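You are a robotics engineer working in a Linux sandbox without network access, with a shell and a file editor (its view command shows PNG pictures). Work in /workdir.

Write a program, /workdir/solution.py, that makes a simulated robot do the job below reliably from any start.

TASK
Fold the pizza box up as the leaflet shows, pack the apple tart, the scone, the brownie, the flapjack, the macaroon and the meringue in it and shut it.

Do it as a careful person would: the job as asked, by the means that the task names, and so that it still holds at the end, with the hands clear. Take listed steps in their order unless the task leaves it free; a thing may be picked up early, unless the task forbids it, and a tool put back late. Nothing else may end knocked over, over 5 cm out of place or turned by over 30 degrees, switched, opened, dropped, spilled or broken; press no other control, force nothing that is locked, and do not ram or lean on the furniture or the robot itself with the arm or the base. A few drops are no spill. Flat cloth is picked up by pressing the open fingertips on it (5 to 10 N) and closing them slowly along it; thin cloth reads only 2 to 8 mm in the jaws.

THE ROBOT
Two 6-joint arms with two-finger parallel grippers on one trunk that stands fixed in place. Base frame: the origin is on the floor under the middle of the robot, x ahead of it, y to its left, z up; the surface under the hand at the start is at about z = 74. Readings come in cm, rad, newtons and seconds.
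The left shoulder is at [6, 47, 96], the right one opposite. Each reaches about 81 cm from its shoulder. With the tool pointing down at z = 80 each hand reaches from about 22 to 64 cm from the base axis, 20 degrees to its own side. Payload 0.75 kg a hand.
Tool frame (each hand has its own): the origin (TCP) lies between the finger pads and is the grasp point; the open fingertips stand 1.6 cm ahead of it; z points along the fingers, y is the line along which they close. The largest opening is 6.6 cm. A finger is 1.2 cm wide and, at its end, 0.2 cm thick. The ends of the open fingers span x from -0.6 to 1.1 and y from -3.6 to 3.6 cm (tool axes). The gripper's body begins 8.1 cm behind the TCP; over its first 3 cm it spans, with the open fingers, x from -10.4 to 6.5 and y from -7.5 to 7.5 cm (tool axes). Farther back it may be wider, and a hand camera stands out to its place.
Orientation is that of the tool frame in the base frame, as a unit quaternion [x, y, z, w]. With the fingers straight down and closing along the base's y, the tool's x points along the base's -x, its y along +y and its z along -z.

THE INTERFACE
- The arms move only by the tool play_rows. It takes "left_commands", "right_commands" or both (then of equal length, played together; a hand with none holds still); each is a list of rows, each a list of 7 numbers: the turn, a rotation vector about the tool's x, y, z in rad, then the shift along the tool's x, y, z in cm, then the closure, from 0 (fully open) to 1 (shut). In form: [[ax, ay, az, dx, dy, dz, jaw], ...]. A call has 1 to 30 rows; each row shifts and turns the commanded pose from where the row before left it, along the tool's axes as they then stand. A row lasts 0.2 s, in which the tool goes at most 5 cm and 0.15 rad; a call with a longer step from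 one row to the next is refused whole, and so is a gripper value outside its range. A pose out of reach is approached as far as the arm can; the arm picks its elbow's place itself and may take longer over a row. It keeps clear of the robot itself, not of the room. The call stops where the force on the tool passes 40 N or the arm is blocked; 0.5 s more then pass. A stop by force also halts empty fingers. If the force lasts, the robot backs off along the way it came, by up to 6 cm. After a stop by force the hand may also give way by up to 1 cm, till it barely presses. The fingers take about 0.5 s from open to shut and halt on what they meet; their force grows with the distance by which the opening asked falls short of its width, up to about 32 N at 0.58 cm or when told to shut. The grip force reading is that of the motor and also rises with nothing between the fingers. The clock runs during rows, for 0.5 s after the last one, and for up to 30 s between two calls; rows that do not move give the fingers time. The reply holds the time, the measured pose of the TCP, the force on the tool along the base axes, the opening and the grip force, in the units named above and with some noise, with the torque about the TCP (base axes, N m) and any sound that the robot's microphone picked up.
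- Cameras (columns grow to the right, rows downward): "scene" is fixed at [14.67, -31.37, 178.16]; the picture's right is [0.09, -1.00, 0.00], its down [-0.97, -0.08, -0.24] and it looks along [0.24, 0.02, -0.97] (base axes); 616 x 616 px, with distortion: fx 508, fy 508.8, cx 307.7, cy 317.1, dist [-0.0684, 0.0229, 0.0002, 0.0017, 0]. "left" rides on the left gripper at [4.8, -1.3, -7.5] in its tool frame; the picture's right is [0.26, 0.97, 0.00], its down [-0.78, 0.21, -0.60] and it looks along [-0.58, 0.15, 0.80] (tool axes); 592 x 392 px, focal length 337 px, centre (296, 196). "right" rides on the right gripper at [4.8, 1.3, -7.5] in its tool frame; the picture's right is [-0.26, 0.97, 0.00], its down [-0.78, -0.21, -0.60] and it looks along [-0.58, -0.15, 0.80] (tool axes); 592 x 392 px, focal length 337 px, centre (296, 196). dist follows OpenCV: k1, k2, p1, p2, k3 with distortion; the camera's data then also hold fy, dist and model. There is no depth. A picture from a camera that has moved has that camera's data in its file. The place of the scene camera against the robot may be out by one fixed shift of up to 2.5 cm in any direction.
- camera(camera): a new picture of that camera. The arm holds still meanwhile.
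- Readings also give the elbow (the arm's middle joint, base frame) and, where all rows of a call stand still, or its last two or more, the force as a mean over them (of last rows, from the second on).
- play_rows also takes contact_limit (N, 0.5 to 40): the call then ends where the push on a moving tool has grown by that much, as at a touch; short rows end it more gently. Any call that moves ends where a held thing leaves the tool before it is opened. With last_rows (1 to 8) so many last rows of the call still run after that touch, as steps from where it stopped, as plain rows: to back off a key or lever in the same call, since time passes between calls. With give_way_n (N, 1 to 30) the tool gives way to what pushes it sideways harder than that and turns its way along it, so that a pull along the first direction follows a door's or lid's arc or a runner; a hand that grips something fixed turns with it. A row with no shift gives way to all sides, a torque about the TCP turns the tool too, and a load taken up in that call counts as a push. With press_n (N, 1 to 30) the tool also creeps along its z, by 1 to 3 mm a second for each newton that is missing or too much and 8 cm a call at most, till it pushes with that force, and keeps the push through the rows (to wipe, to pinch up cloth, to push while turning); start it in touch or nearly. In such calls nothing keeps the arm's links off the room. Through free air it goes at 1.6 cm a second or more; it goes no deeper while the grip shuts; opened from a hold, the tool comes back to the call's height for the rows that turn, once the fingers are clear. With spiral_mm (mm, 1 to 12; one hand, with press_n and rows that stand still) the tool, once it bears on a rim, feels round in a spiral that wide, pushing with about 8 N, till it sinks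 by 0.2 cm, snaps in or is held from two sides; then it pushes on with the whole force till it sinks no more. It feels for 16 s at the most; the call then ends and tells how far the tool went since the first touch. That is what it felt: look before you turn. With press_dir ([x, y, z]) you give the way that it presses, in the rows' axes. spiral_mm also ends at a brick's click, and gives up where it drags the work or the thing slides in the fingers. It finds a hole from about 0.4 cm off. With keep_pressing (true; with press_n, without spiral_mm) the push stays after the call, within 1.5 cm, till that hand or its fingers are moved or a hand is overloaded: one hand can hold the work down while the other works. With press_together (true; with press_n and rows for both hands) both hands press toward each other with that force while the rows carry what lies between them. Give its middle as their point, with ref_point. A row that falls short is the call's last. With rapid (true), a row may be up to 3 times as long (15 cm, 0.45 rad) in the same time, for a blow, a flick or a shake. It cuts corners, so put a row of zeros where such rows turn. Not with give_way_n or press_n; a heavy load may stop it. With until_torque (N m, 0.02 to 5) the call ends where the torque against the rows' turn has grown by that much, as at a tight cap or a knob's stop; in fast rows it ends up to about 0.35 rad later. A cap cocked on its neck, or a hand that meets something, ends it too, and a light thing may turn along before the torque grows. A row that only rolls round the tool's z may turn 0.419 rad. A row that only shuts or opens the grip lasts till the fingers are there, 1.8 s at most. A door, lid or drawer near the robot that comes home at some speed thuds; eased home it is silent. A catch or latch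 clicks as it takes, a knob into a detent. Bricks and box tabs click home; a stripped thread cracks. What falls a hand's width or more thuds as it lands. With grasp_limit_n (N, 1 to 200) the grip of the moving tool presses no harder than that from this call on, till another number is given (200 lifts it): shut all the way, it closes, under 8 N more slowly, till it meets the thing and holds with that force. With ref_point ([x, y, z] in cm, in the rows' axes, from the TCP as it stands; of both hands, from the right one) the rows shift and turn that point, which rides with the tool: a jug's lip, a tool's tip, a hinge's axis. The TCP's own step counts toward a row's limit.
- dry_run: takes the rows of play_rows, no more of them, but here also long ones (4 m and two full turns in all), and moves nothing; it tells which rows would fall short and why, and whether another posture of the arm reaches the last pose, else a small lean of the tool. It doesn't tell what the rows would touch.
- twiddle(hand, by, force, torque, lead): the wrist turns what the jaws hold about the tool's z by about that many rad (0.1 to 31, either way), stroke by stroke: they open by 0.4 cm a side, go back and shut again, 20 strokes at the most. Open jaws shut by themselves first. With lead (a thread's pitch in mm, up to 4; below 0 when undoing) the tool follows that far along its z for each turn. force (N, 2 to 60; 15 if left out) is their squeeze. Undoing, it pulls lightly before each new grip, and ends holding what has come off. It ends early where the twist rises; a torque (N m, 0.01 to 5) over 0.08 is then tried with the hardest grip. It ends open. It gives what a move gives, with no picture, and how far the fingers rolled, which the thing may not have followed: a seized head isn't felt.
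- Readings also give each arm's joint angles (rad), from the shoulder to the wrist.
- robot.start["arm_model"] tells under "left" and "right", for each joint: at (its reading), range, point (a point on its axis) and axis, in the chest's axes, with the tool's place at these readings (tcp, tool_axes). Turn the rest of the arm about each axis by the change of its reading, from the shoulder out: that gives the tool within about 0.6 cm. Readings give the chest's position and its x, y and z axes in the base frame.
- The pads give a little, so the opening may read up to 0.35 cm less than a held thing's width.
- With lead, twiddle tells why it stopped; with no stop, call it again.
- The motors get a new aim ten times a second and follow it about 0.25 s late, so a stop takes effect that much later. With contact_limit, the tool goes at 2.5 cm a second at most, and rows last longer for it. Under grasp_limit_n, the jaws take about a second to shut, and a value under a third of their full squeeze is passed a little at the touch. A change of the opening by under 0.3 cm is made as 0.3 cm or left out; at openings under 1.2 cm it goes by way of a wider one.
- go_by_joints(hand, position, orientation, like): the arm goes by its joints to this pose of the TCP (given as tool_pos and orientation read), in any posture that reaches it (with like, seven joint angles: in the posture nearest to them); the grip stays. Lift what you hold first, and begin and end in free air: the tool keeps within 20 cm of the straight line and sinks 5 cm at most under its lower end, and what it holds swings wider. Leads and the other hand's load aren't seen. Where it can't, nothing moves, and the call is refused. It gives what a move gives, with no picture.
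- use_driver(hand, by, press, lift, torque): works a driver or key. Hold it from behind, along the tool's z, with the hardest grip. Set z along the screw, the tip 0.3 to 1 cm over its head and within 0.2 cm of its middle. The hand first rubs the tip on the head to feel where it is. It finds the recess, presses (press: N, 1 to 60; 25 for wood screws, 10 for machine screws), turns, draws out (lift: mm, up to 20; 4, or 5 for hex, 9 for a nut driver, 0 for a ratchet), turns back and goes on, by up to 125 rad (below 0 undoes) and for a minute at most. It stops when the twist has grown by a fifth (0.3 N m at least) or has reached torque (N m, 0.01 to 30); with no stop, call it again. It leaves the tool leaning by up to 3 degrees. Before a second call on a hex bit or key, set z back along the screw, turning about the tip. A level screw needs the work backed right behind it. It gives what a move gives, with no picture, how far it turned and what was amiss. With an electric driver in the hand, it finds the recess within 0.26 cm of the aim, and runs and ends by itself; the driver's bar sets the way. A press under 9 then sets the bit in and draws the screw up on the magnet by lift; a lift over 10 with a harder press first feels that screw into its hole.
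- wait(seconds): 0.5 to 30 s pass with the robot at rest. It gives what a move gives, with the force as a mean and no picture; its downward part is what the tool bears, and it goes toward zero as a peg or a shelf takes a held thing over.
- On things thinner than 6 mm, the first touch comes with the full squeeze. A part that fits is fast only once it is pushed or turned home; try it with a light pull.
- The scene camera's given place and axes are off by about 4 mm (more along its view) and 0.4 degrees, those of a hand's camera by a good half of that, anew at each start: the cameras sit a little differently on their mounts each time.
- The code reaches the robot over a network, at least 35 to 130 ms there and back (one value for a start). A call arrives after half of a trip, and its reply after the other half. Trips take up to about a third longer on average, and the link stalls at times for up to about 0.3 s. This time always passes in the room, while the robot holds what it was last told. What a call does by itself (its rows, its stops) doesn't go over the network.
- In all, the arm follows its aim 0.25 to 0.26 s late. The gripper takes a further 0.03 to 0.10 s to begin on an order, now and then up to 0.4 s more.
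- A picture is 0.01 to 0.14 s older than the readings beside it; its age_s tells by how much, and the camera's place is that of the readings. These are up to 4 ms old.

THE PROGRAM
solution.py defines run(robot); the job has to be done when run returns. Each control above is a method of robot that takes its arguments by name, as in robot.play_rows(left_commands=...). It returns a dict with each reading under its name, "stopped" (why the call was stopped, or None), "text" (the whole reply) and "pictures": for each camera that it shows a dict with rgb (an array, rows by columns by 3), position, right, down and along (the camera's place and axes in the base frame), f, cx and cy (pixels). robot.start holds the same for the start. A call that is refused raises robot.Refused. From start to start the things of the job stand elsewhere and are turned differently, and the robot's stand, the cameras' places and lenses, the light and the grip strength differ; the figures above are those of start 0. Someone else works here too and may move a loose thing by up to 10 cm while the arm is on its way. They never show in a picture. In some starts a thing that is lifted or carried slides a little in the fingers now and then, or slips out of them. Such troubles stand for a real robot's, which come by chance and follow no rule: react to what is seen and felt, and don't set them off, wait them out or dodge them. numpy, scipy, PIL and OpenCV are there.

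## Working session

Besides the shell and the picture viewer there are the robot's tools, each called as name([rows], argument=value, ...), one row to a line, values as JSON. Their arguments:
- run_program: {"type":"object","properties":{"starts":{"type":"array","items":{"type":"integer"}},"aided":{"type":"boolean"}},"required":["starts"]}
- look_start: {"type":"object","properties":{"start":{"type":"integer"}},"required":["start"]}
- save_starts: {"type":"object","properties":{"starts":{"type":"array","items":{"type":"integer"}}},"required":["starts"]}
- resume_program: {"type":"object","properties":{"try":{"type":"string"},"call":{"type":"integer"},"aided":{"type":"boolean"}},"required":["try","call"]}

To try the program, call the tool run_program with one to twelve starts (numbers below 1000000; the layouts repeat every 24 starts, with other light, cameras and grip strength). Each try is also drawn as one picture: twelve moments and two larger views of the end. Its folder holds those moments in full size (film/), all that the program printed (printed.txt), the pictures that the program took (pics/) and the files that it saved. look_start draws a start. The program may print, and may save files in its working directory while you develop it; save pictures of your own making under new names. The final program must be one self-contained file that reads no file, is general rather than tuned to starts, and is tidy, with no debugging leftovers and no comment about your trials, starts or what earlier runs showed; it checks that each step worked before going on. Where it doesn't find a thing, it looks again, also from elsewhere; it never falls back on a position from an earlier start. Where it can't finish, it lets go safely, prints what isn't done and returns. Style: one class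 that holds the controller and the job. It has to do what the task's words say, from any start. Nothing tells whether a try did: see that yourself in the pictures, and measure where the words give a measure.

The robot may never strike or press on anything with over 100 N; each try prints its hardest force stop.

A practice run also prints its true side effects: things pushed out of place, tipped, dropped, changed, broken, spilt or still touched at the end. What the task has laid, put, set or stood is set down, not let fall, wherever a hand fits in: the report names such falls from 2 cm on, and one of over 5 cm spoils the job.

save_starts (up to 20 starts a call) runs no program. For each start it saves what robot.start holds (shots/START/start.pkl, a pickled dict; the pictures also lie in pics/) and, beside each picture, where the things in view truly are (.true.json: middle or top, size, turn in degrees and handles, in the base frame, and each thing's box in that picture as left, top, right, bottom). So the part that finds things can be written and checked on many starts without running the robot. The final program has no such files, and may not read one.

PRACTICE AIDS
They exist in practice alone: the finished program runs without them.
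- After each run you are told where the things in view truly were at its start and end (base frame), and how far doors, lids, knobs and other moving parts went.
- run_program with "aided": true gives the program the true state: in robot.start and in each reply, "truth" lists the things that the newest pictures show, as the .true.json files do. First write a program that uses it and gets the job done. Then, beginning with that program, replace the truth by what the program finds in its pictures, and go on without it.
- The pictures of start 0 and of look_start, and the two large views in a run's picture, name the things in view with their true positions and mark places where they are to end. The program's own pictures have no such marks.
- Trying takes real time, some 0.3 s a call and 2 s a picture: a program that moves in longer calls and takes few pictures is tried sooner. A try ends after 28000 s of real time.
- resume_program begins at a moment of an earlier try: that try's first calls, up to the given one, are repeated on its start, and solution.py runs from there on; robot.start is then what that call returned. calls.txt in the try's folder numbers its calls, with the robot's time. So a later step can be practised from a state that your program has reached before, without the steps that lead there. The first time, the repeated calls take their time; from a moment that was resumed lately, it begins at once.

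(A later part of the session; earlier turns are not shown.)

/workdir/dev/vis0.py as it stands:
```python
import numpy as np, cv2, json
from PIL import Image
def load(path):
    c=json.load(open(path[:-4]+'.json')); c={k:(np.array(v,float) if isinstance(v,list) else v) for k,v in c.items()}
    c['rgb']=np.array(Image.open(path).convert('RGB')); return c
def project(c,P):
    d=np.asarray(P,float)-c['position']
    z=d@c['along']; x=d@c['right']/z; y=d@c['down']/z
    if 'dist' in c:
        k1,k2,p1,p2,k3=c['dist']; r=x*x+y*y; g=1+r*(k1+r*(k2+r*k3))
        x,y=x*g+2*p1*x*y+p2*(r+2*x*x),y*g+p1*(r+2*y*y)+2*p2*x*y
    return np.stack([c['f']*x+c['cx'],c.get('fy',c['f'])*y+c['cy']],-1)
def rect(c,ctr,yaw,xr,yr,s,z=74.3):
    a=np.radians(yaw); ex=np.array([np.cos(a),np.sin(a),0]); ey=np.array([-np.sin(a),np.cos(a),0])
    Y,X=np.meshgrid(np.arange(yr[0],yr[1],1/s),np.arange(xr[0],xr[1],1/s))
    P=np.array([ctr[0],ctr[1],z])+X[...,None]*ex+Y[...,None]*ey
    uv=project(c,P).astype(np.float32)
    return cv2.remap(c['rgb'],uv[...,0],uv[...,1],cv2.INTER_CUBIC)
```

```bash
cd /workdir; cat src/e_pack.py; cat tmp/e.py; cat dev/sum.py; python3 dev/sum.py 093
```

```text
    # ---------------------------------------------------------------- seeing the pastries

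    def tone_map(self, view, near, radius, height, cell):
        """The picture laid flat at a height, as the logarithms of brightness, red / green and green / blue."""
        steps = np.arange(-round(radius / cell), round(radius / cell) + 1) * cell
        ground = near + np.stack([*np.meshgrid(steps, steps, indexing="ij"), np.full((len(steps),) * 2, height)], axis=-1)
        red, green, blue = np.moveaxis(sample(view.colours, view.pixels(ground)), -1, 0)
        tones = np.dstack([(red + green + blue) / 3, red - green, green - blue])
        tones[(ground[..., 0] < 22) | (ground[..., 0] > 71) | ((ground - view.place) @ view.axes[:, 2] < 1)] = math.nan
        return cv2.GaussianBlur(tones, (3, 3), 0.7)

    def table_tone(self, view):
        tones = self.tone_map(view, vec(46, -15, TABLE), 45, 0, 0.5).reshape(-1, 3)
        tones = tones[tones[:, 0] > np.nanpercentile(tones[:, 0], 90) - 0.6]
        warmth = tones[:, 1] + tones[:, 2]
        return np.median(tones[warmth < np.percentile(warmth, 20) + 0.12], axis=0) * (0, 1, 1)

    def match_pastry(self, view, table, kind, near, radius, cell, yaws):
        """The pastry within radius of a place that fits the picture best, by its outline and its colour."""
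        tones, margin = self.tone_map(view, near, radius + 3.6, kind.rim_height, cell), round(3.6 / cell)
        size = len(tones) - 2 * margin
        slopes = np.nan_to_num(np.gradient(tones / np.float32((1.0, 0.4, 0.45)), cell, axis=(0, 1)))
        edges = [np.tanh(np.linalg.norm(slopes[0] * cosd(out) + slopes[1] * sind(out), axis=-1) / 0.6) for out in range(0, 180, 15)]
        edges = [cv2.GaussianBlur(edge - 0.5 * edges[number - 6], (0, 0), 0.1 / cell) for number, edge in enumerate(edges)]

        def mean_at(points):
            return np.mean([layer[x:x + size, y:y + size] for layer, point in points
                            for x, y in [np.round(point[:2] / cell).astype(int) + margin]], axis=0)

        rim, smooth = Pastry(kind._replace(round=True), near).rim(), cv2.blur(np.nan_to_num(tones - table), (3, 3))
        seen = mean_at((smooth, point * part) for point, _ in rim[::2] for part in (0.3, 0.65))
        seen[..., 0] -= mean_at((smooth[..., 0], 3.4 * unit(point)) for point, _ in rim)
        tint = vec(0, *kind.colour[1:])
        gap, way = seen - kind.colour, unit(tint)
        misfit = (gap[..., 0] / 0.3) ** 2 + (gap @ way / (0.06 + 0.2 * tint @ way)) ** 2 + (gap @ np.cross(X, way) / (0.05 + 0.07 * tint @ way)) ** 2
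        found = []
        for yaw in yaws:
            scores = mean_at((edges[round(out / 15) % 12], point) for point, out in Pastry(kind, near, yaw).rim()) / (1 + (misfit / 7) ** 2)
            best = np.unravel_index(scores.argmax(), scores.shape)
            found.append(Pastry(kind, near + vec(*np.subtract(best, size // 2) * cell, 0), yaw, float(scores.max())))
        return max(found, key=lambda pastry: pastry.score)

    def spot_pastry(self, view, name, near, radius):
        """What looks most like the named pastry in a picture, within radius of a place."""
        kind, table = KINDS[name], self.table_tone(view)
        rough = self.match_pastry(view, table, kind, near, radius, 0.2, (0,) if kind.round else range(0, 180, 10))
        best = self.match_pastry(view, table, kind, rough.spot, 0.5, 0.07, (0,) if kind.round else rough.yaw + np.arange(-8, 9, 2))
        return best._replace(score=rough.score)

    def survey(self):
        """Finds the loose pastries: with the scene camera and, where that leaves a doubt, with the right hand's."""
        def views():
            yield self.find_box()[0]
            for focus in (vec(x, y, TABLE) for y in (0, -18, -40) for x in (54, 36)):
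                roll = turn(UP, heading(focus - shoulder("right")))
                tries = (self.view_of(focus, roll @ turn(Y, -lean) @ DOWN, "right", 24) for lean in (-12, 0, 12, 24))
                yield from itertools.islice(filter(None, tries), 1)

        seen, found = [], {}
        for view in views():
            seen += [(name, self.spot_pastry(view, name, vec(46, -22, TABLE), 42)) for name in KINDS]
            found = {}
            for name, pastry in sorted(seen, key=lambda one: -one[1].score):
                if (name not in found and pastry.score > (0.62 if name in self.packed else 0.38)
                        and all(other.distance(pastry.spot) > 0.5 for other in found.values())):
                    found[name] = pastry
            if all(name in self.packed or name in found and found[name].score > 0.55 for name in KINDS):
                break
        self.loose = {name: pastry for name, pastry in found.items() if np.abs(self.on_box(pastry.spot)).max() > 9}
        self.packed = {name: self.on_box(found[name].spot) if name in found else self.packed[name]
                       for name in {*found, *self.packed} - {*self.loose}}

    def sight_pastries(self, view, hand, count):
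        """The pastries' rims in the picture of an arm that has been measured by only so many others."""
        points, pixels, normals = [], [], []
        for name, known in self.loose.items():
            seen = self.spot_pastry(view, name, known.spot, 6 if count < 2 else 2.5)
            rim = np.array([point for point, _ in known.rim()]) + known.kind.rim_height * UP
            if seen.score > 0.58:
                middle = view.pixels(seen.spot + rim.mean(0))
                points += [self.on_box(known.spot + point) for point in rim]
                pixels += list(view.pixels(seen.spot + rim))
                normals += [unit(pixel - middle) / 3 for pixel in view.pixels(seen.spot + rim)]
        return Fit((), {}, float(len(points) > 24), *map(np.array, (points, pixels, normals)))

    # ---------------------------------------------------------------- packing

    def grasp_axes(self, jaw, tilt):
        """The hand's axes with the jaws closing along the heading jaw and the fingers tilted about that line."""
        return turn(UP, jaw - 90) @ turn(Y, -tilt) @ DOWN

    def grasp_place(self, spot, axes):
        """The TCP's place for a pastry that stands at spot, with the fingertips' lowest corner just over its foot."""
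        height = max(0.6 * axes[2, 0], -1.1 * axes[2, 0]) - TIP * axes[2, 2] + 0.4
        return vec(*(spot - axes[:, 2] * (1.0 - height) / axes[2, 2] - 0.25 * axes[:, 0])[:2], spot[2] + height)

    def reachable(self, place, axes, hand):
        """Whether the arm gets there, and 7 cm higher, without being stretched out or near a joint's stop."""
        postures = [self.posture(place + UP * up, axes, hand) for up in (0, 7)]
        return all(joint_margin(q) > 0.1 and q[2] > 0.42 and q[4] > 0.25 for q in postures)

    def best_grasp(self, name, hands, tilts):
        """The cheapest way to take a loose pastry with room for the fingers, or None."""
        pastry, found = self.loose[name], []
        ways = ([(jaw, pastry.kind.width) for jaw in range(-180, 180, 15)] if pastry.kind.round else
                [(pastry.yaw + quarter, pastry.kind.width if quarter % 180 else pastry.kind.length) for quarter in (0, 90, 180, 270)])
        for hand, (jaw, width) in itertools.product(hands, ways):
            for tilt in tilts:
                axes = self.grasp_axes(jaw, tilt)
                if self.reachable(self.grasp_place(pastry.spot, axes), axes, hand):
                    fingers = [pastry.spot + axes @ vec(0, side * min(OPEN, width + 2) / 2, -back) for side in (-1, 1) for back in (0, 3)]
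                    room = min([self.loose[other].distance(finger) for other in self.loose if other != name for finger in fingers] + [2.0])
                    askew = abs(wrap(jaw - 90 - heading(pastry.spot - shoulder(hand))))
                    found.append(Grasp(tilt + 20 * (2 - room) ** 2 + askew / 15 + 12 * (width > 5) + 4 * (hand == "left"), hand, jaw, tilt, width))
                    break
        return min(found, default=None)

    def holds(self, grasp):
        return abs(self.opening(grasp.hand) - grasp.width + 0.2) < 0.9

    def pick(self, name, grasp):
        """Takes a pastry gently, after a close look at it; tells whether it is in the jaws."""
        hand, pastry, wide = grasp.hand, self.loose[name], min(OPEN, grasp.width + 2.1)
        axes = self.grasp_axes(grasp.jaw, grasp.tilt)
        self.park("left" if hand == "right" else "right")
        self.travel(self.grasp_place(pastry.spot, axes) + axes @ vec(2.2, 0, -7), axes, hand, opening=OPEN, floor=9)
        self.pause(0.5)
        seen = self.spot_pastry(self.view(hand), name, pastry.spot, 2.4)
        self.tell(f'close look {name} {seen.score:.2f} {seen.spot - pastry.spot}', hand)
        if seen.score < 0.38 or np.linalg.norm(seen.spot - pastry.spot) > 2:
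            return False
        axes = turn(UP, 0 if pastry.kind.round else np.clip(wrap(seen.yaw - pastry.yaw, 90), -12, 12)) @ axes
        trust = np.interp(grasp.tilt, (20, 40), (0.65, 0.4)) if np.linalg.norm(seen.spot - pastry.spot) < 1.4 else 1
        place = self.grasp_place(pastry.spot + trust * (seen.spot - pastry.spot), axes)
        self.settle(place + 3 * UP, axes, hand, opening=wide)
        for above in (0.6, 0):
            self.move(aim(place + above * UP, axes), hand=hand, step=1.0)
        self.tell('astride', hand)
        self.grip(0, hand, grasp_limit_n=3)
        self.tell('gripped', hand)
        return self.holds(grasp)

    def carry(self, grasp, spot, jaw):
        """Carries the held pastry low over the table and sets it down at a spot; tells whether it got there."""
        hand, (start, start_axes) = grasp.hand, self.pose(grasp.hand)
        axes = self.grasp_axes(jaw, grasp.tilt)
        place = self.grasp_place(spot, axes)
        place[2] = start[2] + spot[2] - TABLE
        stages = [(place, 3.2)]
        if spot[2] > TABLE:
            stages = [(self.centre + 19 * unit((start - self.centre) * (1, 1, 0)) + (start[2] - TABLE) * UP, 3.2), (place, 6.2)]
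        for to, clear in stages:
            for _ in range(3):
                if not self.holds(grasp) or self.travel(to + clear * UP, axes, hand, floor=to[2] + clear - TABLE):
                    break
        self.tell('over', hand)
        there = self.holds(grasp) and np.linalg.norm((self.pose(hand)[0] - place)[:2]) < 1.5
        if there:
            self.move(aim(place + UP, axes), hand=hand, step=1.5)
            self.move(aim(place, axes), hand=hand, step=0.4)
            self.tell('down', hand)
            there = self.holds(grasp)
            self.grip(self.opening(hand) + 1.1, hand)
            self.shift(6.2 * UP, hand, step=1.5)
        return there

    def free_place(self, places, taken, wanted):
        """The first of the places that is as far as wanted from all taken ones, else the farthest."""
        return max(places, key=lambda place: min([wanted] + [math.dist(place[:2], other[:2]) for other in taken]))

    def fetch(self, name):
        """Puts a pastry in the box or, if it lies too far off for that, nearer to it; tells whether all went as meant."""
        near = self.best_grasp(name, ["right"], range(0, 16, 3))
        grasp = near if near and near.cost < 45 else self.best_grasp(name, HANDS, range(15, 46, 3))
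        if grasp is None:
            raise Unfinished(f"the {name} is out of reach")
        if not self.pick(name, grasp):
            return False
        pastry = self.loose.pop(name)
        if grasp.hand == "right" and grasp.tilt <= 15:
            cell = self.free_place([*CELLS, *itertools.product(range(-6, 7), range(-5, 6))], self.packed.values(), 5.3)
            done = self.carry(grasp, self.at(*cell, CARD), self.yaw - 90)
            self.packed.update({name: vec(*cell, 0)} if done else {})
            return done

        def facing(spot):
            return heading(spot - shoulder(grasp.hand)) + 90

        spots = [spot for spot in (vec(x, y, TABLE) for x in (36, 31, 40, 44, 48) for y in (-2, -6, 2))
                 for axes in [self.grasp_axes(facing(spot), grasp.tilt)] if self.reachable(self.grasp_place(spot, axes), axes, grasp.hand)]
        spot = self.free_place(spots or [pastry.spot], [other.spot for other in self.loose.values()], 9)
        jaw = facing(spot)
        self.loose[name] = pastry._replace(spot=spot, yaw=pastry.yaw + jaw - grasp.jaw)
        return self.carry(grasp, spot, jaw)

    def put_down(self, hand):
        """Lowers what a hand may still hold to the table, opens the jaws and lifts the hand."""
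        place, axes = self.pose(hand)
        if self.closure[hand] == 1 and self.opening(hand) > 2:
            self.move(aim(vec(*place[:2], self.grasp_place(vec(0, 0, TABLE + CARD), axes)[2]), axes), hand=hand, step=0.8, contact_limit=12)
        self.grip(min(OPEN, self.opening(hand) + 1.5), hand)
        self.shift(max(TABLE + 9 - self.pose(hand)[0][2], 0) * UP, hand, step=1.5)

    def pack(self):
        """Packs the pastries, those nearest to the right arm first."""
        self.survey()
        self.calibrate("left", 6, [self.on_box(pastry.spot)[:2] for pastry in self.loose.values()] or [(0, 0)], self.sight_pastries)
        for _ in range(24):
            name = min(self.loose, key=lambda name: np.linalg.norm(self.loose[name].spot - shoulder("right")), default=None)
            if name is None or not self.fetch(name):
                for hand in HANDS:
                    self.put_down(hand)
                self.survey()
                if not self.loose:
                    break
        missing = [name for name in KINDS if name not in self.packed]
        if missing:
            raise Unfinished("not packed: " + ", ".join(missing))
def run(robot):
    steps(make(robot),'take_bearings','fold_box','pack','shut_box')
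import sys,glob,re
for f in sorted(glob.glob(f'/workdir/runs/{sys.argv[1]}*/log.txt')):
    L=open(f).read().split('\n'); steps=[]
    for l in L:
        if l.startswith('-- '):
            w=l.split(); steps.append({'prise':'p','fold_over':'f','slide_box':'S','swing_ear':'e','crease_wall_top':'w','roll_in':'R','seat_front':'T','pick':'k','hold_box':'H','lift_lid':'L','lower_lid':'W','tuck_flap':'U','press_lid':'P'}.get(w[1],'?'))
        elif l.startswith('== mark'): steps.append('|')
        elif 'CHEAT' in l: steps.append('*')
        elif 'REJECTED' in l: steps.append('x')
        elif 'click' in l: steps.append("'"*l.count('click'))
        elif 'thud' in l: steps.append('!')
    end=[l for l in L if l.startswith(('ALL DONE','UNFINISHED','CRASH','time'))]
    print(f.split('/')[-2],''.join(steps),' '.join(end)[:90])
093_start60 |ppfff*Sppf*f|ee|ppwfpp|fR''|exeSe|ppffppffppf|kkkkkkk|SHLWUP| ALL DONE time 1802.7
093_start61 |ppff**fSpp*pff|ee|pppwfp***px*|fx*R''|ee|ppfpppfppf|kkkkkkkkkkk|S*HLWUP*| ALL DONE time 1884.8
093_start62 |ppppfffS*pppfff|ee|ppwwwfp***p*|f*R''|S*eexx*exSSSSS UNFINISHED the box could not be slid into reach time 1239.1
093_start63 |ppfff*Sppff*|ee|pppwfpfpp|S*fRfRS*fRfRS*fR''|ee|ppffppffppf|kkkkkkkk|SHLWUP*| ALL DONE time 2169.2
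093_start64 |ppff**fSppfff*|ee|pppwfpp*|f*RS*f*RfR''|S**ee|ppf*fppffppf|kkkkkkkkkkk|SHLWUP*| ALL DONE time 1991.1
093_start65 |pppff*f*S**ppppfff|ee|pppwf*pf*px*px**px***|SfR''|ee|pppf*fppff**ppf|kkkkkkkkk|SHLWUP*| ALL DONE time 1984.2
093_start66 |ppff*S*ppfff|ee|ppwfp*p|fR''|S*ee|ppffppfppf|kkkkkkkk|SxHLWUPx*| ALL DONE time 1692.6
093_start67 |pppff**fS*ppfff|ee|pppwfpp|fR''|S*ee|ppffppffppf|kkkkkkkkkkk|SHLWUP*WUP*WUP*WUP**P**P** UNFINISHED the lid does not stay shut time 2066.7
093_start68 |ppfffSppff*|ee|ppwfp**p|fR''|ee|ppffppff*ppf|kkkkkkkk|SHLWUPx**W UNFINISHED a place is out of the arm's reach time 1773.2
093_start69 |ppfffSppff|ee|pppwfp*pp*|fRS*fRfRS*fRfRS**fRfRS*fRfRS*fR UNFINISHED the front wall is not locked time 1541.4
093_start70 |ppff*fSppff|ee|pppwfpp|fR''|S**ee*e|ppffppf*p*p*f|kkkkkkkkkkkk|SHLWUP*| ALL DONE time 1851.2
093_start71 |ppfffSppff*|ee|pppwpfpp|S*fR''|ee|pppffppffppf|kkkkkkkkkkk|S*HLWUPxxx**WUPx**W UNFINISHED a place is out of the arm's reach time 2004.2
```

```bash
cd /workdir; for f in runs/093_start*/log.txt; do echo "== $f"; grep -B3 CHEAT $f | grep -E "LOOK|CHEAT" | awk '/LOOK/{l=$0} /CHEAT/{print l " ||" $0}' | cut -c1-150; done
```

```text
== runs/093_start60/log.txt
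150 LOOK14 q 0.54 err [0.02 0.08] 0.3 Ls=95/94 ||   CHEAT pose
240 LOOK25 q 0.66 err [0.07 0.06] -0.2 Rs=102/68 ||   CHEAT right side 102 -> 68
== runs/093_start61/log.txt
132 LOOK12 q 0.36 err [-0.12  0.17] -0.8 Rs=100/86 ||   CHEAT right side 100 -> 86
132 LOOK12 q 0.36 err [-0.12  0.17] -0.8 Rs=100/86 ||   CHEAT pose
226 LOOK23 q 0.83 err [-0.3   0.15] -0.0 Ls=14/22 ||   CHEAT left side 14 -> 22
503 LOOK51 q 0.65 err [0.53 0.44] -1.0 Fw=31/20 Iw=25/40 ||   CHEAT front wall 31 -> 20
503 LOOK51 q 0.65 err [0.53 0.44] -1.0 Fw=31/20 Iw=25/40 ||   CHEAT inner wall 25 -> 41
503 LOOK51 q 0.65 err [0.53 0.44] -1.0 Fw=31/20 Iw=25/40 ||   CHEAT pose
530 LOOK54 q 0.46 err [1.31 0.04] -1.7 Fw=54/52 Iw=20/32 ||   CHEAT pose
548 LOOK57 q 0.48 err [1.2  0.14] -1.4 Fw=54/52 ||   CHEAT pose
1106 LOOK122 q 0.41 err [0.   0.12] -0.6  ||   CHEAT pose
1181 LOOK126 q 0.39 err [-0.09  0.04] -0.5 Lid=91/94 ||   CHEAT pose
== runs/093_start62/log.txt
212 LOOK21 q 0.78 err [-0.06 -0.  ] -0.5 Rs=100/93 ||   CHEAT right side 100 -> 93
578 LOOK59 q 0.50 err [0.91 0.42] -0.6 Fw=33/23 Iw=30/35 ||   CHEAT front wall 33 -> 23
578 LOOK59 q 0.50 err [0.91 0.42] -0.6 Fw=33/23 Iw=30/35 ||   CHEAT inner wall 30 -> 42
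578 LOOK59 q 0.50 err [0.91 0.42] -0.6 Fw=33/23 Iw=30/35 ||   CHEAT pose
603 LOOK61 q 0.60 err [ 1.07 -0.03] -0.8 Fw=42/44 Iw=39/35 ||   CHEAT pose
619 LOOK63 q 0.57 err [ 1.02 -0.39] -0.6 Fw=42/49 ||   CHEAT pose
655 LOOK67 q 0.77 err [-0.09  0.07] -0.1 Rs=100/90 ||   CHEAT right side 100 -> 90
702 LOOK77 q 0.73 err [-0.16 -0.03] -0.3 Lbe=90/-20 Ls=91/89 ||   CHEAT left back ear 90 -> -20
== runs/093_start63/log.txt
151 LOOK14 q 0.54 err [0.13 0.14] -0.1 Ls=95/94 ||   CHEAT pose
261 LOOK27 q 0.40 err [ 0.08 -0.01] 0.2 Rs=98/93 ||   CHEAT pose
549 LOOK58 q 0.69 err [ 0.48 -0.82] -0.0 Rs=86/92 ||   CHEAT pose
643 LOOK73 q 0.47 err [ 0.11 -0.78] 0.4 Rs=84/85 ||   CHEAT pose
738 LOOK88 q 0.49 err [ 0.27 -0.55] 0.4 Rs=80/83 ||   CHEAT pose
1353 LOOK160 q 0.44 err [-0.05  0.46] 0.2 Lid=95/94 ||   CHEAT pose
== runs/093_start64/log.txt
129 LOOK12 q 0.40 err [-0.11 -0.04] 0.1 Rs=100/86 ||   CHEAT right side 100 -> 86
129 LOOK12 q 0.40 err [-0.11 -0.04] 0.1 Rs=100/86 ||   CHEAT pose
274 LOOK29 q 0.35 err [0.   0.02] 0.3 Ls=100/94 ||   CHEAT pose
518 LOOK53 q 0.47 err [1.07 0.14] -0.6 Fw=41/36 Iw=40/35 ||   CHEAT pose
534 LOOK55 q 0.51 err [0.96 0.02] -0.5 Fw=47/45 ||   CHEAT pose
585 LOOK61 q 0.81 err [ 0.49 -0.42] 0.0 Rs=87/92 ||   CHEAT pose
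604 LOOK65 q 0.89 err [ 0.01 -0.54] 0.1 Fw=45/50 ||   CHEAT pose
701 LOOK74 q 0.45 err [-0.13 -0.04] 0.5 Rs=100/90 ||   CHEAT right side 100 -> 90
701 LOOK74 q 0.45 err [-0.13 -0.04] 0.5 Rs=100/90 ||   CHEAT pose
817 LOOK90 q 0.90 err [ 0.21 -0.12] 0.4 Rw=103/70 ||   CHEAT right wing 103 -> 70
1293 LOOK148 q 0.41 err [-0.32  0.38] 0.2 Lid=96/94 ||   CHEAT pose
== runs/093_start65/log.txt
153 LOOK14 q 0.82 err [0.   0.04] -0.1 Rs=102/82 ||   CHEAT right side 102 -> 82
171 LOOK16 q 0.82 err [0.07 0.06] -0.2 Rs=99/89 ||   CHEAT right side 99 -> 89
182 LOOK19 q 0.37 err [0.06 0.13] -0.2 Rs=99/89 ||   CHEAT right side 99 -> 89
182 LOOK19 q 0.37 err [0.06 0.13] -0.2 Rs=99/89 ||   CHEAT pose
540 LOOK55 q 0.42 err [0.44 0.49] -1.1 Iw=41/55 ||   CHEAT pose
578 LOOK59 q 0.29 err [0.47 0.51] -1.4 Iw=44/66 ||   CHEAT pose
613 LOOK62 q 0.44 err [-0.21  0.14] 0.7 Fw=20/22 Iw=44/66 ||   CHEAT pose
641 LOOK65 q 0.25 err [-1.45  0.28] 1.1 Fw=30/34 Iw=48/55 ||   CHEAT inner wall 48 -> 34
641 LOOK65 q 0.25 err [-1.45  0.28] 1.1 Fw=30/34 Iw=48/55 ||   CHEAT pose
667 LOOK68 q 0.36 err [-1.47 -0.22] 1.2 Fw=43/53 Iw=34/53 ||   CHEAT front wall 43 -> 53
667 LOOK68 q 0.36 err [-1.47 -0.22] 1.2 Fw=43/53 Iw=34/53 ||   CHEAT inner wall 34 -> 26
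667 LOOK68 q 0.36 err [-1.47 -0.22] 1.2 Fw=43/53 Iw=34/53 ||   CHEAT pose
872 LOOK94 q 0.92 err [-0.1   0.05] -0.2 Rw=103/69 ||   CHEAT right wing 103 -> 69
990 LOOK106 q 0.46 err [0.05 0.14] -0.2 Lw=102/91 ||   CHEAT left wing 102 -> 91
990 LOOK106 q 0.46 err [0.05 0.14] -0.2 Lw=102/91 ||   CHEAT pose
1332 LOOK144 q 0.40 err [0.09 0.49] 0.1 Lid=96/94 ||   CHEAT pose
== runs/093_start66/log.txt
130 LOOK12 q 0.32 err [0.11 0.08] -0.5 Rs=98/91 ||   CHEAT pose
142 LOOK15 q 0.76 err [0.02 0.08] -0.6 Rs=99/92 ||   CHEAT right side 99 -> 92
452 LOOK47 q 0.66 err [-0.01  0.14] -0.7 Fw=24/19 Iw=39/44 ||   CHEAT inner wall 39 -> 46
540 LOOK55 q 0.78 err [-0.15  0.07] -0.3 Rs=99/91 ||   CHEAT right side 99 -> 91
1089 LOOK120 q 0.37 err [0.11 0.48] -0.2 Lid=95/94 ||   CHEAT pose
== runs/093_start67/log.txt
155 LOOK14 q 0.40 err [-0.03  0.16] -0.7 Rs=99/87 ||   CHEAT right side 99 -> 87
155 LOOK14 q 0.40 err [-0.03  0.16] -0.7 Rs=99/87 ||   CHEAT pose
184 LOOK19 q 0.43 err [-0.11  0.22] -0.5 Rs=99/96 ||   CHEAT pose
591 LOOK61 q 0.76 err [-0.2   0.25] -0.4 Rs=100/92 ||   CHEAT right side 100 -> 92
1192 LOOK131 q 0.47 err [0.15 1.24] -0.9 Lid=89/94 ||   CHEAT pose
1225 LOOK134 q 0.50 err [0.08 1.26] -0.6 Lid=88/94 ||   CHEAT pose
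1258 LOOK137 q 0.51 err [0.09 1.25] -0.9 Lid=87/94 ||   CHEAT pose
1290 LOOK140 q 0.50 err [0.09 1.27] -0.7 Lid=86/94 ||   CHEAT lid 86 -> 94
1290 LOOK140 q 0.50 err [0.09 1.27] -0.7 Lid=86/94 ||   CHEAT pose
1301 LOOK143 q 0.50 err [0.07 1.28] -0.8 Lid=86/94 ||   CHEAT lid 86 -> 94
1301 LOOK143 q 0.50 err [0.07 1.28] -0.8 Lid=86/94 ||   CHEAT pose
1312 LOOK146 q 0.51 err [0.08 1.24] -0.6 Lid=86/94 ||   CHEAT lid 86 -> 94
1312 LOOK146 q 0.51 err [0.08 1.24] -0.6 Lid=86/94 ||   CHEAT pose
== runs/093_start68/log.txt
266 LOOK27 q 0.64 err [-0.07  0.03] 0.1 Rs=100/92 ||   CHEAT right side 100 -> 92
455 LOOK47 q 0.74 err [-0.34  0.33] 0.1 Fw=29/21 Iw=28/34 ||   CHEAT front wall 29 -> 21
455 LOOK47 q 0.74 err [-0.34  0.33] 0.1 Fw=29/21 Iw=28/34 ||   CHEAT inner wall 28 -> 38
766 LOOK80 q 0.56 err [0.16 0.01] 0.2 Lw=104/94 ||   CHEAT left wing 104 -> 94
1100 LOOK120 q 0.09 err [ 2.92 -7.64] -8.1 Lid=87/54 ||   CHEAT lid 87 -> 54
1100 LOOK120 q 0.09 err [ 2.92 -7.64] -8.1 Lid=87/54 ||   CHEAT pose
== runs/093_start69/log.txt
471 LOOK49 q 0.79 err [0.06 0.03] -0.3 Fw=12/5 Iw=43/51 ||   CHEAT inner wall 43 -> 52
526 LOOK53 q 0.87 err [0.07 0.08] -0.5 Fw=50/48 Iw=27/40 ||   CHEAT inner wall 27 -> 36
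593 LOOK61 q 0.34 err [ 0.18 -0.32] -0.1 Rs=97/92 ||   CHEAT pose
691 LOOK76 q 0.52 err [ 0.2  -0.27] -0.4 Rs=91/92 ||   CHEAT pose
803 LOOK91 q 0.10 err [ 0.14 -0.78] 0.2 Rs=97/90 ||   CHEAT right side 97 -> 90
803 LOOK91 q 0.10 err [ 0.14 -0.78] 0.2 Rs=97/90 ||   CHEAT pose
909 LOOK106 q 0.59 err [ 0.22 -0.83] -0.1 Rs=87/88 ||   CHEAT pose
1021 LOOK121 q 0.61 err [ 0.19 -0.7 ] 0.2 Rs=85/86 ||   CHEAT pose
== runs/093_start70/log.txt
122 LOOK12 q 0.81 err [ 0.03 -0.04] 0.3 Rs=103/84 ||   CHEAT right side 103 -> 84
557 LOOK57 q 0.44 err [-0.04 -0.13] 0.8 Rs=100/90 ||   CHEAT right side 100 -> 90
557 LOOK57 q 0.44 err [-0.04 -0.13] 0.8 Rs=100/90 ||   CHEAT pose
597 LOOK63 q 0.88 err [ 0.14 -0.02] 0.7 Rbe=81/91 Rs=92/92 ||   CHEAT right back ear 81 -> 91
793 LOOK87 q 0.67 err [ 0.52 -0.05] 1.1  ||   CHEAT pose
828 LOOK89 q 0.75 err [ 0.59 -0.01] 0.9 Fl=25/29 ||   CHEAT pose
856 LOOK91 q 0.83 err [0.57 0.05] 0.9 Fl=42/43 ||   CHEAT pose
1174 LOOK128 q 0.61 err [-0.27  0.49] 0.9 Lid=97/94 ||   CHEAT pose
== runs/093_start71/log.txt
261 LOOK27 q 0.42 err [-0.07 -0.01] -0.4 Rs=98/92 ||   CHEAT pose
536 LOOK56 q 0.41 err [ 0.1  -0.33] -0.3 Rs=89/92 ||   CHEAT pose
1147 LOOK129 q 0.50 err [0.2  0.08] -0.6 Rs=91/92 ||   CHEAT pose
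1230 LOOK138 q 0.53 err [ 0.24 -0.33] -0.5 Lid=46/54 ||   CHEAT lid 46 -> 54
1230 LOOK138 q 0.53 err [ 0.24 -0.33] -0.5 Lid=46/54 ||   CHEAT pose
1267 LOOK142 q 0.33 err [ 0.76 -6.68] 179.5 Lid=61/50 ||   CHEAT lid 61 -> 50
1267 LOOK142 q 0.33 err [ 0.76 -6.68] 179.5 Lid=61/50 ||   CHEAT pose
```

```bash
cd /workdir; cat tmp/v2.py; cat dev/V.py | head -80; cat dev/show.py
```

```text
exec(open('/workdir/dev/V.py').read())
from multiprocessing import Pool
def variantA(self, view, focus, free): return self.read_box(view,focus,free)
def variantB(self, view, focus, free):
    layers, doubt = self.edge_layers(view), vec(0.25, 0.25, 0.08, 0.15, 0.15, 0.6, *[5] * len(free))
    pose, angles = (turn(UP, self.yaw), self.centre), self.angles
    for reaches in ((10,6,4),(6,4,4)):
        for name, (least, most) in free.items():
            tries = [{**angles, name: angle} for angle in np.arange(least, most + 1, 3.0)]
            angles = max(tries, key=lambda one: self.agreement(view.seen_from(*pose), layers, one))
        fit=self.fit_box(view, focus, pose, angles, list(free), doubt, reaches)
        pose,angles=fit.pose,fit.angles
    return fit
def one(a):
    k,r=a; rng=np.random.default_rng(k)
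    v=view_in(r); J.centre=r['box'][0]+vec(*rng.normal(0,.2,2),0); J.yaw=r['box'][1]+rng.normal(0,.3); J.angles=dict(r['before'][2])
    free={k:((24,108) if x==(45,108) and 'ear' not in k else (72,102) if x==(60,105) else x) for k,x in r['free'].items()}
    if free.get('front wall')==(15,96):
        if r['angles']['front wall']>80: free={}; J.angles.update(dict.fromkeys(FRONT,90.))
        else: free={'front wall':(36,63)}; J.angles.update(zip(FRONT,(50.,50.,44.)))
    out=[]
    for V in (variantA,variantB):
        f=V(J,v,r['focus'],free)
        loc=turn(UP,-r['box'][1])@(r['focus']-r['box'][0]); err=(f.pose[1]+f.pose[0]@loc-r['focus'])[:2]; d={}
        for k in free:
            if k not in r['fresh']: continue
            tv=r['angles'][k]; g=f.angles[k]
            if k=='inner wall': tv+=r['angles']['wall top']; g+=f.angles['wall top']
            d[k]=(round(g),round(tv))
        out.append((f.quality,J.agreement(v.seen_from(*f.pose),J.edge_layers(v),f.angles),np.linalg.norm(err),d))
    return r['id'][9:],out
cv2.setNumThreads(1)
R=[r for r in looks('091') if 'fit' in r and r['free']]
t0=time.time()
with Pool(2) as p: res=p.map(one,list(enumerate(R)))
pickle.dump(res,open('/workdir/tmp/v2.pkl','wb')); print(time.time()-t0,len(res))
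def bad(o): return o[2]>0.5 or o[0]<0.5 or any(abs(a-b)>8 for a,b in o[3].values())
print('A',sum(bad(o[0]) for _,o in res),'B',sum(bad(o[1]) for _,o in res),'best',sum(bad(max(o,key=lambda x:x[1])) for _,o in res))
for i,o in res:
    if bad(o[0]) or bad(o[1]): print(i,*[f"| q{x[0]:.2f} a{x[1]:.0f} e{x[2]:.2f} "+' '.join(f"{k[:7]}{v}" for k,v in x[3].items())+('*' if bad(x) else '') for x in o])
import sys,glob,json; sys.path.insert(0,'/workdir/dev')
exec(''.join(open(f).read() for f in sorted(glob.glob('/workdir/src/[a-z]_*.py'))))
from vis0 import load
from PIL import Image
np.set_printoptions(precision=2,suppress=True,linewidth=200)
J=PizzaBoxJob.__new__(PizzaBoxJob)
FLAT=dict.fromkeys(PANELS,0.0)
def box_truth(things):
    T={t['name']:t for t in things}; b=T['pizza box']; c=vec(*b['centre'][:2],TABLE); yaw=b['yaw']
    P={'right side':(9.65,0),'left side':(-9.65,0),'front wall':(0,-10.17),'back wall':(0,10.16)}
    if all(abs(t.get('now',0))<1 for t in things): P.update({'wall top':(0,-15.17),'inner wall':(0,-15.84),'right back ear':(12.22,9.82),'right front ear':(12.22,-9.82),'left back ear':(-12.22,9.82),'left front ear':(-12.22,-9.82)})
    pr=[(vec(*P[k],0),vec(*T['pizza box '+k]['pivot'][:2],TABLE)) for k in P if 'pizza box '+k in T]+[(vec(0,0,0),c)]
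    if len(pr)>2:
        a=np.array([p[0] for p in pr]); w=np.array([p[1] for p in pr]); a0,w0=a.mean(0),w.mean(0); a=a-a0; w=w-w0
        yaw=math.degrees(math.atan2((a[:,0]*w[:,1]-a[:,1]*w[:,0]).sum(),(a[:,:2]*w[:,:2]).sum())); c=w0-turn(UP,yaw)@a0
    return c,yaw
def tips_of(view,hand):
    m=mirror(hand); C=np.column_stack([unit(vec(-0.26*m,0.97,0)),unit(vec(-0.78,-0.21*m,-0.6)),unit(vec(-0.58,-0.15*m,0.8))])
    R=view.axes@np.linalg.inv(C); return view.place+R@(vec(0,0,TIP)-vec(4.8,1.3*m,-7.5))
def overlay(view,text='',s=1):
    im=np.clip(np.exp(view.colours)-6,0,255).astype(np.uint8); im=cv2.resize(im,None,fx=s,fy=s,interpolation=cv2.INTER_CUBIC)
    for p,n,t,c,m in zip(*J._debug[:5]):
        cv2.circle(im,tuple(np.round((p+.5)*s*16-8).astype(int).tolist()),20,(90,90,255) if not c else ((0,220,0) if t else (0,255,255)) if m else (255,0,0),-1,cv2.LINE_AA,4)
    for k,l in enumerate(text.split('\n')): cv2.putText(im,l,(4,im.shape[0]-6-14*k),0,0.42,(255,255,0),1)
    return im
def sheet(ims,cols,out='/workdir/tmp/m.png',s=1):
    h=max(i.shape[0] for i in ims); w=max(i.shape[1] for i in ims); M=np.zeros((h*-(-len(ims)//cols),w*cols,3),np.uint8)
    for k,i in enumerate(ims): M[k//cols*h:k//cols*h+i.shape[0],k%cols*w:k%cols*w+i.shape[1]]=i
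    Image.fromarray(cv2.resize(M,None,fx=s,fy=s,interpolation=cv2.INTER_AREA)).save(out)
import pickle,time
def looks(run):
    out=[]
    for f in sorted(glob.glob(f'/workdir/runs/{run}*/looks.pkl')):
        with open(f,'rb') as h:
            k=0
            while True:
                try: r=pickle.load(h)
                except EOFError: break
                k+=1; r['id']=f.split('/')[-2]+f'#{k}'; out.append(r)
    return out
def view_in(r): return View(np.log(cv2.imdecode(r['img'],1).astype(np.float32)+6),*r['cam'])
exec(open('/workdir/dev/V.py').read())
def wire(im,view,pose,angles,col):
    v=view.seen_from(*pose); which,_,pix,_,tab=J.outline(v,angles)
    for p in pix: cv2.circle(im,tuple(np.round(p*16).astype(int).tolist()),18,col,-1,cv2.LINE_AA,4)
def true_state(r):
    A={**r['before'][2],**{k:v for k,v in r['angles'].items() if k in r['fresh']}}
    return (turn(UP,r['box'][1]),r['box'][0]),A
if __name__=='__main__':
    R={r['id']:r for r in looks(sys.argv[1])}; ims=[]
    for a in sys.argv[2:]:
        s,n=a.split('#'); r=[v for k,v in R.items() if k.endswith(f'start{s}#{n}')][0]; v=view_in(r)
        im=np.clip(np.exp(v.colours)-6,0,255).astype(np.uint8)
        if 'box' in r: wire(im,v,*true_state(r),(0,255,0))
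        if 'fit' in r: wire(im,v,r['fit'][0],r['fit'][1],(255,0,0))
        cv2.putText(im,a+(f" q{r['fit'][2]:.2f}" if 'fit' in r else ''),(4,im.shape[0]-6),0,0.5,(255,255,0),1); ims.append(im)
    sheet(ims,3)
```

```bash
cd /workdir; python3 dev/show.py 093 60#25 64#90 65#14 61#51 62#59 64#53 65#55 65#65 63#58 67#131 70#87 69#91
```

```text
(no output)
```

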